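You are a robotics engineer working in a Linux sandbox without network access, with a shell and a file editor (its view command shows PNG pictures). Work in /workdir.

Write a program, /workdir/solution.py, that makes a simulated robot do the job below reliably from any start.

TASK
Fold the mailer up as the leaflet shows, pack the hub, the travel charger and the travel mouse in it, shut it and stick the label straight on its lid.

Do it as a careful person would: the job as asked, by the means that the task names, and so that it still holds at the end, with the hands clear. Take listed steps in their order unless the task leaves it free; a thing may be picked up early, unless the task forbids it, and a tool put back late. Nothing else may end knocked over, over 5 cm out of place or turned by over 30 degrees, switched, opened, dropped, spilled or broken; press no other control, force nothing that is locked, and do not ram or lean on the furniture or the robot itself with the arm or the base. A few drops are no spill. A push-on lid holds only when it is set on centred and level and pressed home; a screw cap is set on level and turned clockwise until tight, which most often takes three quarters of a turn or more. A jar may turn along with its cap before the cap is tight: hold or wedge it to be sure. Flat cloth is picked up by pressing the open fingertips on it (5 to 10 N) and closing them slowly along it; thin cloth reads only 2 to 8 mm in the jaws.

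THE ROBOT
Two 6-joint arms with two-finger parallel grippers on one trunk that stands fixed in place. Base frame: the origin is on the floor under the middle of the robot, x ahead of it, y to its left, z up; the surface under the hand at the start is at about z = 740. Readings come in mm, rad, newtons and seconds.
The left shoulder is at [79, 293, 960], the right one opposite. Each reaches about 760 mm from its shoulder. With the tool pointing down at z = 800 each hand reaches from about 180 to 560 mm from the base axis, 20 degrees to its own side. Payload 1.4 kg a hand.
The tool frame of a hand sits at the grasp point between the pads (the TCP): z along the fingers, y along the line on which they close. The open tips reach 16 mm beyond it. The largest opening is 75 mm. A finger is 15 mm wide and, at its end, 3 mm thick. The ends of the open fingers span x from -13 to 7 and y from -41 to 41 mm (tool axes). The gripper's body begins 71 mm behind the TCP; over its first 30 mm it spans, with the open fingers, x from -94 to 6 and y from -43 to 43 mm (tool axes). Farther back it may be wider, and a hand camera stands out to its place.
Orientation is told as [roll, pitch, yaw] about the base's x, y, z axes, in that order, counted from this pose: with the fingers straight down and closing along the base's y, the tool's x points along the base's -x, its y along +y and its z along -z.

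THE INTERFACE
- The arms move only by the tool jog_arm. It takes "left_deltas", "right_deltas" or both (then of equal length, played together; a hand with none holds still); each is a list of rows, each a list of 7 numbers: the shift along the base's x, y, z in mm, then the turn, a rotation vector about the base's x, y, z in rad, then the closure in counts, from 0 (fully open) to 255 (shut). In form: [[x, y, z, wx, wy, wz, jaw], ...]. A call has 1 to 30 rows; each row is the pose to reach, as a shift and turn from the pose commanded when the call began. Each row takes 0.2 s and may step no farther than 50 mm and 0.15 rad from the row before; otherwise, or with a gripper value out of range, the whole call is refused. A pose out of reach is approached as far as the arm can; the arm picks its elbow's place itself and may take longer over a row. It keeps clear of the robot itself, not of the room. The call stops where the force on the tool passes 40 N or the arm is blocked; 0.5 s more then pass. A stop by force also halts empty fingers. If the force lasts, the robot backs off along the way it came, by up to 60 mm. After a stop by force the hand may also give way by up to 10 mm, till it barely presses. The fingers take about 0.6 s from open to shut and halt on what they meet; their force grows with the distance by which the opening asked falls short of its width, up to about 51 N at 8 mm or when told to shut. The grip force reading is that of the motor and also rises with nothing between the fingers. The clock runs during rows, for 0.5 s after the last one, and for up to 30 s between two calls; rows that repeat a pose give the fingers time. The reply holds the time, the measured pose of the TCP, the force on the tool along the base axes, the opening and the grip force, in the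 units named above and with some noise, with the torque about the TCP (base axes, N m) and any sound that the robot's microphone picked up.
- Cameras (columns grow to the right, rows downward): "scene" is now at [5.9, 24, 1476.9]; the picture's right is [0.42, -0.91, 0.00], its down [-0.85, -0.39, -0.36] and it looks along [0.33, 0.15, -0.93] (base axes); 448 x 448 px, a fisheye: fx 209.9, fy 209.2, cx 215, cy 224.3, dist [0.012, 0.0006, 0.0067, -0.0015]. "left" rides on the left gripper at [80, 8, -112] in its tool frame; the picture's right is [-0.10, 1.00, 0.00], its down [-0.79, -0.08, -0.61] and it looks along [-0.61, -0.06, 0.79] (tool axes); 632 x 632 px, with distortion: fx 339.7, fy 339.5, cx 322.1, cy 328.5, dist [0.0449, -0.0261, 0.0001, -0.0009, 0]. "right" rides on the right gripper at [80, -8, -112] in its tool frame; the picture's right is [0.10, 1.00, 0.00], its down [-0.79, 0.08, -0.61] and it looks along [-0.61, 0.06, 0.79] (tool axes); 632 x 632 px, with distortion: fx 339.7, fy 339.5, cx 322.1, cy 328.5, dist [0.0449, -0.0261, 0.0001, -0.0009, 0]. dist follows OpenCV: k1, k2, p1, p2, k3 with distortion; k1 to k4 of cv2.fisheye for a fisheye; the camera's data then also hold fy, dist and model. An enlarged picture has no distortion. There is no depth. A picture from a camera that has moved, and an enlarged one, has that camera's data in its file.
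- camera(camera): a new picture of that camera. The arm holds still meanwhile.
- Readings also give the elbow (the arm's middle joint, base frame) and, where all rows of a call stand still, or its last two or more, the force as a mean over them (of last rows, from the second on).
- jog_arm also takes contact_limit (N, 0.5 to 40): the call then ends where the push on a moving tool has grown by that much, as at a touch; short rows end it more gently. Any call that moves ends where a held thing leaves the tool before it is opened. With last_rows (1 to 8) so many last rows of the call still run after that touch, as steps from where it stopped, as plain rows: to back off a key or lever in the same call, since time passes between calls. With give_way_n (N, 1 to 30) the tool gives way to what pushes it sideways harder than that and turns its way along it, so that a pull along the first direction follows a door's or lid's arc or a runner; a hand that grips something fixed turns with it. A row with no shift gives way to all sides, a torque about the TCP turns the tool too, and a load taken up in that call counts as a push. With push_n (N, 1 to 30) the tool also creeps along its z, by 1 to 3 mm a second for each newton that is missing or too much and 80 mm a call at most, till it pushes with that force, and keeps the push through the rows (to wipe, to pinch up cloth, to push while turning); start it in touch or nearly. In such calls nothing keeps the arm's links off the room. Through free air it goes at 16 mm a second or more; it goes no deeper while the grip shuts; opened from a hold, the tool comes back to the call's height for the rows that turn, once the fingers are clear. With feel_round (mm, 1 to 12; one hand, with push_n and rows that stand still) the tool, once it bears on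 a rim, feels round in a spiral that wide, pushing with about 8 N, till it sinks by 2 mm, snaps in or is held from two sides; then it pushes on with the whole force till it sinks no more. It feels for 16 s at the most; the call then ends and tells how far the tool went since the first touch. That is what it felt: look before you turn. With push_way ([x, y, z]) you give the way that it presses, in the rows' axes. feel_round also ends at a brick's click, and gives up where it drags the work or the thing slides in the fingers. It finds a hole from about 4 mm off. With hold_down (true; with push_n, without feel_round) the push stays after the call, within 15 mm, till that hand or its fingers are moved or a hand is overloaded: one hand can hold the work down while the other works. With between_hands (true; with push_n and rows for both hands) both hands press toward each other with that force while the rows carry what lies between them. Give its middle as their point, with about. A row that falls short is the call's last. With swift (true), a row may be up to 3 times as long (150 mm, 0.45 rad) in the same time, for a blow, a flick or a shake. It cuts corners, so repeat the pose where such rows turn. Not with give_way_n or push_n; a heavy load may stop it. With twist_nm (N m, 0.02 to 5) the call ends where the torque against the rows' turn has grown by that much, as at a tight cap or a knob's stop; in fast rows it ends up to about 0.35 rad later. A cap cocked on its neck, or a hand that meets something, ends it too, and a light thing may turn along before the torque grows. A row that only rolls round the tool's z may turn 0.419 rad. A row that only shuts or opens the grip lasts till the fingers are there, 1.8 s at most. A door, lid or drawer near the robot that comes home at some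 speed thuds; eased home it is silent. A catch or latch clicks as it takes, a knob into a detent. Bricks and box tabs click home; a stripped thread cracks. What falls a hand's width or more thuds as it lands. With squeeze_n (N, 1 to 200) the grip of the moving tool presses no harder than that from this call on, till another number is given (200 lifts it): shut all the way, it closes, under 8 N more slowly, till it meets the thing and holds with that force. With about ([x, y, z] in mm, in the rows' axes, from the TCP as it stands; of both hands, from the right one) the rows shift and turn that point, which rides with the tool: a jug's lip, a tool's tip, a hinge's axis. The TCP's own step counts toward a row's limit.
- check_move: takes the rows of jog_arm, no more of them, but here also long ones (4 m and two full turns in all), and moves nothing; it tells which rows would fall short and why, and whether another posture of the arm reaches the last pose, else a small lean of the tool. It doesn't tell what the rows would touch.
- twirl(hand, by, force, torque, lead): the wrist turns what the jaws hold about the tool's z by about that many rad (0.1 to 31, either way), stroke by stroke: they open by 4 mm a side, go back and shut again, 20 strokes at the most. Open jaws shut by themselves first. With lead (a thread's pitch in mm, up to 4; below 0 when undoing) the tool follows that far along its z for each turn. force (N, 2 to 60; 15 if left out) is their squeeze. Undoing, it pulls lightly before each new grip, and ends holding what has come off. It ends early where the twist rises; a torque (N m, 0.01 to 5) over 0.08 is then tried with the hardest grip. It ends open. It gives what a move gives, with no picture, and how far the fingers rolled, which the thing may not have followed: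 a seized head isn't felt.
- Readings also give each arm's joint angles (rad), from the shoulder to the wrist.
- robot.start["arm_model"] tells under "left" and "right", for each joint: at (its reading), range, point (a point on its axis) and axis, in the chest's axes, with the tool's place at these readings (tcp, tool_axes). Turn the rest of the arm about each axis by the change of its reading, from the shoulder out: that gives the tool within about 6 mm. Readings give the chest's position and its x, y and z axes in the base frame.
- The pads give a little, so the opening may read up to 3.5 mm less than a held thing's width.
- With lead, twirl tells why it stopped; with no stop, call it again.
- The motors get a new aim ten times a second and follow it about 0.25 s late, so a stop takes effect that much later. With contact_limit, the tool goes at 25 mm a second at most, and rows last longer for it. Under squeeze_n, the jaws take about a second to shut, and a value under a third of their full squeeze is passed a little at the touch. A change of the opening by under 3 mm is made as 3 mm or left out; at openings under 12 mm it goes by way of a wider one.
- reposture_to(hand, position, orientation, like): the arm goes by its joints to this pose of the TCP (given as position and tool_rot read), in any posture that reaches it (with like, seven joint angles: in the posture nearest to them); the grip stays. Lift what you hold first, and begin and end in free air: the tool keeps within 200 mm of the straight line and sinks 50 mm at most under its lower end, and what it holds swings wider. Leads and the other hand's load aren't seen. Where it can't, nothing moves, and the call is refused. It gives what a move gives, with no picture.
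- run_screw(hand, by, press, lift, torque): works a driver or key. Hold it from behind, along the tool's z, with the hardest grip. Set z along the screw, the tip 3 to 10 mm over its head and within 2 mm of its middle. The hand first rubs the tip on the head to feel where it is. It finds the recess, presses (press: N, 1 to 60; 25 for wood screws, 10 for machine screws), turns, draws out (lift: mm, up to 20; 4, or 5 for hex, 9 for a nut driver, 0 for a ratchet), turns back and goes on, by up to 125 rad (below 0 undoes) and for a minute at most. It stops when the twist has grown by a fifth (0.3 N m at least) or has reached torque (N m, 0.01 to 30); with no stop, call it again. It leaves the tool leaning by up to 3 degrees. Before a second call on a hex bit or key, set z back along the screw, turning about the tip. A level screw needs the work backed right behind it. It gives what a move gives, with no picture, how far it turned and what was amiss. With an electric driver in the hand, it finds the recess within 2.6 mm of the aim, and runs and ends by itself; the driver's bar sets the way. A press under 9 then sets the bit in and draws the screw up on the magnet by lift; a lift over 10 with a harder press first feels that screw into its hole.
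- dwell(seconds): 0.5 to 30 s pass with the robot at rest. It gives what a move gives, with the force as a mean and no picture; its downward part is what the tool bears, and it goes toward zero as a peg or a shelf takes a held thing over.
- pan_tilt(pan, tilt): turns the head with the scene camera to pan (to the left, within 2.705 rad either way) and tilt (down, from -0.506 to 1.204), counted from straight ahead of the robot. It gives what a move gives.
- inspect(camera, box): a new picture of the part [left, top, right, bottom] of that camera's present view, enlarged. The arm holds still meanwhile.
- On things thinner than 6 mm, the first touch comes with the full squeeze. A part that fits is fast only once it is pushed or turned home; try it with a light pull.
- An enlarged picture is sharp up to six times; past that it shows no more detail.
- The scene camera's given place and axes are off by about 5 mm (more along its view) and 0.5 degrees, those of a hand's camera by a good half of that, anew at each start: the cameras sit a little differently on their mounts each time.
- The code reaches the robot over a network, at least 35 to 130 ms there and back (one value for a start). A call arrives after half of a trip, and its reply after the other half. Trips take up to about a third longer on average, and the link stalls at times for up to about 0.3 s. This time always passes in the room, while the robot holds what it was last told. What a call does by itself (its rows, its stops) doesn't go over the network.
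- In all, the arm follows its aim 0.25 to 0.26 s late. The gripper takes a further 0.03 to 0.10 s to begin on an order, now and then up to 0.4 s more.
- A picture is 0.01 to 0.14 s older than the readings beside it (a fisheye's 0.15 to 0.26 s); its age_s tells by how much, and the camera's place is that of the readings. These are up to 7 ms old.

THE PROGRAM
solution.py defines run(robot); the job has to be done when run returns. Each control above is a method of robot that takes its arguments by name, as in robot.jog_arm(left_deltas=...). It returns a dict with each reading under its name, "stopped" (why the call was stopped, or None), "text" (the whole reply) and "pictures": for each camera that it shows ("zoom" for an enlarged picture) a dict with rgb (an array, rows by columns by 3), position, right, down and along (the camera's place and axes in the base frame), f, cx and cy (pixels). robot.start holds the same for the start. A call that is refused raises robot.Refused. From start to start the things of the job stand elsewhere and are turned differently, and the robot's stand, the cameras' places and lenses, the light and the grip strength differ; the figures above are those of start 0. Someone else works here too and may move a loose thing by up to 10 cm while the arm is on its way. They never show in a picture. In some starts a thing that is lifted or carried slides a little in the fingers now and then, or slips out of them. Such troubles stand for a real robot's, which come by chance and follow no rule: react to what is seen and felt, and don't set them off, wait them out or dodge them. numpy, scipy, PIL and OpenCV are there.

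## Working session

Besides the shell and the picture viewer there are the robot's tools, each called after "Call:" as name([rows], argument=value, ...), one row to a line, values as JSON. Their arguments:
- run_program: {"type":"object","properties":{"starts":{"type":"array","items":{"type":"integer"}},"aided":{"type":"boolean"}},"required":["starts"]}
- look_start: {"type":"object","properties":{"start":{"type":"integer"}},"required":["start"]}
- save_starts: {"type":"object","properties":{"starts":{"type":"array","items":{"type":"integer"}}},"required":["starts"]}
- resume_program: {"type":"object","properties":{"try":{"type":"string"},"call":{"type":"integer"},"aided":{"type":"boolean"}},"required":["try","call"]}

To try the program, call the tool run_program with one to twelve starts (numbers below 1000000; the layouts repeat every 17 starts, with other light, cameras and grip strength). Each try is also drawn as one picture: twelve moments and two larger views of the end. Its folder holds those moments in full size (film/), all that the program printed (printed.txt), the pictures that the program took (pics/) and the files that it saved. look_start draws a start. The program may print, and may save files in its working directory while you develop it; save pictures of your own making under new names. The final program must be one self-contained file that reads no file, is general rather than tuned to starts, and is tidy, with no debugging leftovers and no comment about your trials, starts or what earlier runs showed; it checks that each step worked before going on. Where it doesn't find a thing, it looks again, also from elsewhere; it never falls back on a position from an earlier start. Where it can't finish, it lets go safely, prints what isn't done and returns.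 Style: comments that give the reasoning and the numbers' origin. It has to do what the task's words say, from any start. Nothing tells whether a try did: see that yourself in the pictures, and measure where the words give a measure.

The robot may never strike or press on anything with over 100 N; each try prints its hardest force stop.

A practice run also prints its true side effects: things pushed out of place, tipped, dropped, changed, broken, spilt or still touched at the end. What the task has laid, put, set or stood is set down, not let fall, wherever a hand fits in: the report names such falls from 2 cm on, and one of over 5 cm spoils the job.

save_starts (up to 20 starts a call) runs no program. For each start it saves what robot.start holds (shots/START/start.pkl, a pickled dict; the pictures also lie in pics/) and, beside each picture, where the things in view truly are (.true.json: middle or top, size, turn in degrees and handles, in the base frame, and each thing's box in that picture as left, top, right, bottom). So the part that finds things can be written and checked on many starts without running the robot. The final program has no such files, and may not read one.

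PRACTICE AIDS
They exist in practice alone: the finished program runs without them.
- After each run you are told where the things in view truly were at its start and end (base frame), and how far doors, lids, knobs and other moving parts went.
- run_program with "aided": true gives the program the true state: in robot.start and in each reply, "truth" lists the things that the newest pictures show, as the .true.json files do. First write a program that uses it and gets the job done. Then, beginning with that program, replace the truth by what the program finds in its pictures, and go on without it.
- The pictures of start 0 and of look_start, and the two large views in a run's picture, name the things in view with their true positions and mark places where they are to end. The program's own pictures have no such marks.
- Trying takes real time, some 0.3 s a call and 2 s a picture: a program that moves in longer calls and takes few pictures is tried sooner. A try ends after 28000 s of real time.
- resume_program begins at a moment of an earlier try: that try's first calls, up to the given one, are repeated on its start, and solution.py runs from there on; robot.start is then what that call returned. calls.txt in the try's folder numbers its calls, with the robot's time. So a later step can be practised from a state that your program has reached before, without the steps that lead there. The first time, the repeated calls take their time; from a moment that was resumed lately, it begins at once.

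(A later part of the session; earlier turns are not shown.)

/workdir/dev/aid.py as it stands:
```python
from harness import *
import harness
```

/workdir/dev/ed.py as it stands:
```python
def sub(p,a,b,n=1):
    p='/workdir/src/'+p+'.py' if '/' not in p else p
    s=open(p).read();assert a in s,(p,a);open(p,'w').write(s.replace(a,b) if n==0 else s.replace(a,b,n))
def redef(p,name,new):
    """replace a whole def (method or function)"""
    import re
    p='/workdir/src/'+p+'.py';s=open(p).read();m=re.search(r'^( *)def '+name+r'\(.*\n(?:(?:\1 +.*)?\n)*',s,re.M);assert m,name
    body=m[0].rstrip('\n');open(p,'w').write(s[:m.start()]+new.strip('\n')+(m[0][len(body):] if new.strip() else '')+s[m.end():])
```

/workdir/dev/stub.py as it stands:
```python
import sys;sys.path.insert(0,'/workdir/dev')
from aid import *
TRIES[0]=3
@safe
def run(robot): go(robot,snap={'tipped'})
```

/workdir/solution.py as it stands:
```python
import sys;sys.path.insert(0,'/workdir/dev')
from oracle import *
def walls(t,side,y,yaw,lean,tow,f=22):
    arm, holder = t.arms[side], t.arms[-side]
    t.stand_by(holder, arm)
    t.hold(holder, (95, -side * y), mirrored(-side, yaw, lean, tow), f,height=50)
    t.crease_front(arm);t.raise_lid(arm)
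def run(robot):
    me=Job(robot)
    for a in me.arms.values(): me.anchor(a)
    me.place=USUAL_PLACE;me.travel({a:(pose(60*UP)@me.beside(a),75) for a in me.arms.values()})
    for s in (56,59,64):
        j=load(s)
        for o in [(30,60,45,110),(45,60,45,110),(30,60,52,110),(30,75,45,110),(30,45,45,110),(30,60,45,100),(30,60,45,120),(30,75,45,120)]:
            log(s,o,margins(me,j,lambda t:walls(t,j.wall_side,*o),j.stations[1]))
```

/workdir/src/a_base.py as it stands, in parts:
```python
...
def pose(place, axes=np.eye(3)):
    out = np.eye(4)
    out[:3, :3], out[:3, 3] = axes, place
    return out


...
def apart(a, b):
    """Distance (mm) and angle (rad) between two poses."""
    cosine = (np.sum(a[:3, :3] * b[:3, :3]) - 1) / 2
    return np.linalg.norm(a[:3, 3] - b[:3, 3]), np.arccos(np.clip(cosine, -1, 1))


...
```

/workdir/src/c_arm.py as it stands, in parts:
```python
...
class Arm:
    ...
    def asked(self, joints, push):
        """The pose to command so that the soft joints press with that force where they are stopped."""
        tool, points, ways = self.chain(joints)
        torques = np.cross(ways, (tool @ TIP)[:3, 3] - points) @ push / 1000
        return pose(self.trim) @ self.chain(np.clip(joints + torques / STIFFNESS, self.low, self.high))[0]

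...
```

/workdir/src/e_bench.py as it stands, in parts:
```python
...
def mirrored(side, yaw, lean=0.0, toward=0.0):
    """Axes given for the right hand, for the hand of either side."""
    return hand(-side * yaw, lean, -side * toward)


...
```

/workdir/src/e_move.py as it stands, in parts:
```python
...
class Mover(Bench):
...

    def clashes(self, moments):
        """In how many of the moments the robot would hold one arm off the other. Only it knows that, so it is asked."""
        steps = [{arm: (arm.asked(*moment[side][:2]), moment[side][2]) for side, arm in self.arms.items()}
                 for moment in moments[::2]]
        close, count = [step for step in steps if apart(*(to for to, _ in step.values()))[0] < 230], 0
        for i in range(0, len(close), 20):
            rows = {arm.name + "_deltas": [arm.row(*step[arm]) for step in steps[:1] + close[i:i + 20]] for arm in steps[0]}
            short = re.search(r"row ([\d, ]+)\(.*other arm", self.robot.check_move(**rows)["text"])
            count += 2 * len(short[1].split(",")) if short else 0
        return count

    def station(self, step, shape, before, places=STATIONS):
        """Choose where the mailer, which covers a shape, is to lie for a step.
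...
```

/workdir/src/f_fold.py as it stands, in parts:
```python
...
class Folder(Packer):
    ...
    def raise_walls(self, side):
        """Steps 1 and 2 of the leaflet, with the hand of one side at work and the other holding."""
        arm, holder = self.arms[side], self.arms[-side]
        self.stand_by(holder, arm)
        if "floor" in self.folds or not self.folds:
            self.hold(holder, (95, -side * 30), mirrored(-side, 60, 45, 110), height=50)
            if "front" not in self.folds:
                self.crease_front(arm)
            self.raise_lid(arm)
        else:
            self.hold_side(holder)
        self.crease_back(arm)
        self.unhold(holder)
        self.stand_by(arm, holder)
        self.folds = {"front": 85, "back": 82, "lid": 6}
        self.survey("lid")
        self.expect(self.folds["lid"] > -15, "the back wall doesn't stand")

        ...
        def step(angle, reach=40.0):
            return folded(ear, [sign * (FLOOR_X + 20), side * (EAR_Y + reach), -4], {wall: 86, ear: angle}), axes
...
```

Call:
run_program(starts=[1], aided=true)

```text
start 1: the program ran to its end; ended at 28 s after 227 calls; force stops 0; side effects: none; picture: runs/097_start1/film.png
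truly, at the start (base frame, mm): mailer middle [419.0, 37.0, 741.0], turned -91.0 degrees; hub middle [558.0, 265.0, 748.0], turned -106.0 degrees; mailer inside top [423.0, 37.0, 743.0], turned -91.0 degrees; travel charger middle [346.0, -248.0, 751.0], turned -26.0 degrees; travel mouse middle [473.0, 427.0, 752.0], turned -119.0 degrees; label middle [657.0, -173.0, 815.0], turned -52.0 degrees; mailer right front ear middle [333.0, -86.0, 741.0], turned to -0.0 degrees (shut 90.0, open 0.0); mailer right wall top middle [416.0, -127.0, 741.0], turned to 0.0 degrees (shut 90.0, open 0.0); mailer right outer wall middle [417.0, -95.0, 741.0], turned to -0.0 degrees (shut 90.0, open 0.0); mailer right inner wall middle [416.0, -158.0, 741.0], turned to 0.0 degrees (shut 90.0, open 0.0); mailer left front ear middle [337.0, 163.0, 741.0], turned to -0.0 degrees (shut 90.0, open 0.0); mailer front wall middle [334.0, 39.0, 741.0], turned to 0.0 degrees (shut 90.0, open 0.0); mailer left outer wall middle [421.0, 169.0, 741.0], turned to -0.0 degrees (shut 90.0, open 0.0); mailer left wall top middle [421.0, 201.0, 741.0], turned to 0.0 degrees (shut 90.0, open 0.0); mailer left inner wall middle [421.0, 232.0, 741.0], turned to 0.0 degrees (shut 90.0, open 0.0); mailer right back ear middle [500.0, -89.0, 741.0], turned to 0.0 degrees (shut 90.0, open 0.0)
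truly, at the end (base frame, mm): mailer middle [419.0, 37.0, 741.0], turned -91.0 degrees; hub middle [558.0, 265.0, 748.0], turned -106.0 degrees; mailer inside top [423.0, 37.0, 743.0], turned -91.0 degrees; travel charger middle [346.0, -248.0, 751.0], turned -26.0 degrees; travel mouse middle [473.0, 427.0, 752.0], turned -119.0 degrees; label middle [657.0, -173.0, 815.0], turned -52.0 degrees; mailer left front ear middle [337.0, 163.0, 741.0], turned to -0.0 degrees (shut 90.0, open 0.0); mailer left wall top middle [421.0, 201.0, 741.0], turned to 0.0 degrees (shut 90.0, open 0.0); mailer left inner wall middle [421.0, 232.0, 741.0], turned to 0.0 degrees (shut 90.0, open 0.0); mailer left outer wall middle [421.0, 169.0, 741.0], turned to -0.0 degrees (shut 90.0, open 0.0); mailer right inner wall middle [416.0, -158.0, 741.0], turned to 0.0 degrees (shut 90.0, open 0.0); mailer right front ear middle [333.0, -86.0, 741.0], turned to -0.0 degrees (shut 90.0, open 0.0); mailer right wall top middle [416.0, -127.0, 741.0], turned to 0.0 degrees (shut 90.0, open 0.0); mailer right outer wall middle [417.0, -95.0, 741.0], turned to -0.0 degrees (shut 90.0, open 0.0); mailer front wall middle [334.0, 39.0, 741.0], turned to 0.0 degrees (shut 90.0, open 0.0); mailer left back ear middle [504.0, 161.0, 741.0], turned to 0.0 degrees (shut 90.0, open 0.0)
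truly, parts that move: mailer right front ear turns from 90 (shut) to 0 (open) degrees: -0 at the start, -0 to -0 on the way, -0 at the end; mailer right wall top turns from 90 (shut) to 0 (open) degrees: 0 at the start, 0 to 0 on the way, 0 at the end; mailer right outer wall turns from 90 (shut) to 0 (open) degrees: -0 at the start, -0 to -0 on the way, -0 at the end; mailer right inner wall turns from 90 (shut) to 0 (open) degrees: 0 at the start, 0 to 0 on the way, 0 at the end; mailer left front ear turns from 90 (shut) to 0 (open) degrees: -0 at the start, -0 to -0 on the way, -0 at the end; mailer front wall turns from 90 (shut) to 0 (open) degrees: 0 at the start, 0 to 0 on the way, 0 at the end; mailer left outer wall turns from 90 (shut) to 0 (open) degrees: -0 at the start, -0 to -0 on the way, -0 at the end; mailer left wall top turns from 90 (shut) to 0 (open) degrees: 0 at the start, 0 to 0 on the way, 0 at the end
```

```bash
cd /workdir && cat runs/097*/log.txt
```

```text
56 (30, 60, 45, 110) c0 n170 48-61:0@51 71-71:24@71 99-99:0@99 110-115:16@110 121-133:24@121
56 (45, 60, 45, 110) c0 n170 49-60:16@51 99-99:24@99 111-111:24@111 114-119:24@114
56 (30, 60, 52, 110) c0 n170 49-60:16@51 99-99:24@99 110-110:16@110 119-126:16@119
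56 (30, 75, 45, 110) c0 n171 49-61:0@52 69-86:24@69 100-100:24@100 112-114:0@112 122-133:0@122
56 (30, 45, 45, 110) c0 n170 49-60:8@51 64-66:32@64 99-99:8@99 109-110:8@109 119-133:8@119
56 (30, 60, 45, 100) c0 n170 49-57:8@51 67-84:8@70 122-127:24@122 133-134:32@133
56 (30, 60, 45, 120) c0 n170 47-59:0@50 86-109:0@93 134-134:24@134
56 (30, 75, 45, 120) c0 n171 48-60:0@51 73-76:24@73 89-102:0@96 109-111:8@109 135-135:24@135
59 (30, 60, 45, 110) c0 n170 48-58:0@51 94-102:0@94 108-133:8@109
59 (45, 60, 45, 110) c0 n170 49-60:16@51 99-99:24@99 109-110:24@109 114-119:24@114
59 (30, 60, 52, 110) c0 n170 49-59:16@51 93-109:16@93
59 (30, 75, 45, 110) c0 n171 49-59:0@52 70-75:32@70 79-85:32@79 99-101:8@100 110-117:32@110 122-128:8@124 133-133:32@133
59 (30, 45, 45, 110) c0 n170 48-59:8@51 93-107:0@93
59 (30, 60, 45, 100) c0 n170 49-56:8@51 67-83:16@69 99-99:32@99 122-127:32@122 132-133:32@132
59 (30, 60, 45, 120) noreach
59 (30, 75, 45, 120) noreach
64 (30, 60, 45, 110) c27 n170 49-56:8@51 69-72:8@69 99-99:8@99 109-116:16@109 119-132:16@119
64 (45, 60, 45, 110) c27 n170 50-54:24@51 58-83:24@60 99-99:32@99 110-114:32@110
64 (30, 60, 52, 110) c27 n170 50-54:24@51 58-83:24@60 99-99:24@99 110-116:24@110 119-127:32@119
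64 (30, 75, 45, 110) c27 n171 50-59:8@52 68-84:16@68 100-100:16@100 111-116:24@111 123-132:24@123
64 (30, 45, 45, 110) c27 n170 49-57:16@51 94-96:24@94 99-99:24@99 109-132:8@111
64 (30, 60, 45, 100) c27 n170 50-82:8@70 113-113:24@113 122-131:32@122
64 (30, 60, 45, 120) c27 n170 49-60:0@60 84-85:0@84 90-110:0@90 134-134:0@134
64 (30, 75, 45, 120) c27 n171 49-59:0@52 69-84:0@71 92-110:0@93
```

```bash
cd /workdir && cat > dev/p1.py <<'EOF'
from ed import *
sub('f_fold','(95, -side * 30), mirrored(-side, 60, 45, 110)','(95, -side * 42), mirrored(-side, 60, 48, 110)')
redef('e_move','clashes','''
    def clashes(self, moments):
        """In how many of the moments the robot would hold one arm off the other. Only it knows that, so it is asked."""
        steps = [{arm: (pose([0, -4 * side, 0]) @ arm.asked(*moment[side][:2]), moment[side][2])    # 8 mm to spare
                  for side, arm in self.arms.items()} for moment in moments[::2]]
        close, count = [step for step in steps if apart(*(to for to, _ in step.values()))[0] < 260], 0
        for i in range(0, len(close), 20):
            rows = {arm.name + "_deltas": [arm.row(*step[arm]) for step in steps[:1] + close[i:i + 20]] for arm in steps[0]}
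            short = re.search(r"row ([\\d, ]+)\\(.*other arm", self.robot.check_move(**rows)["text"])
            count += 2 * len(short[1].split(",")) if short else 0
        return count
''')
EOF
cd dev && python p1.py && cd .. && cp dev/stub.py solution.py && python -c "
print([(s,s%17) for s in (68,69,70,71,72,73,76,80,75,74)])"
```

```text
[(68, 0), (69, 1), (70, 2), (71, 3), (72, 4), (73, 5), (76, 8), (80, 12), (75, 7), (74, 6)]
```

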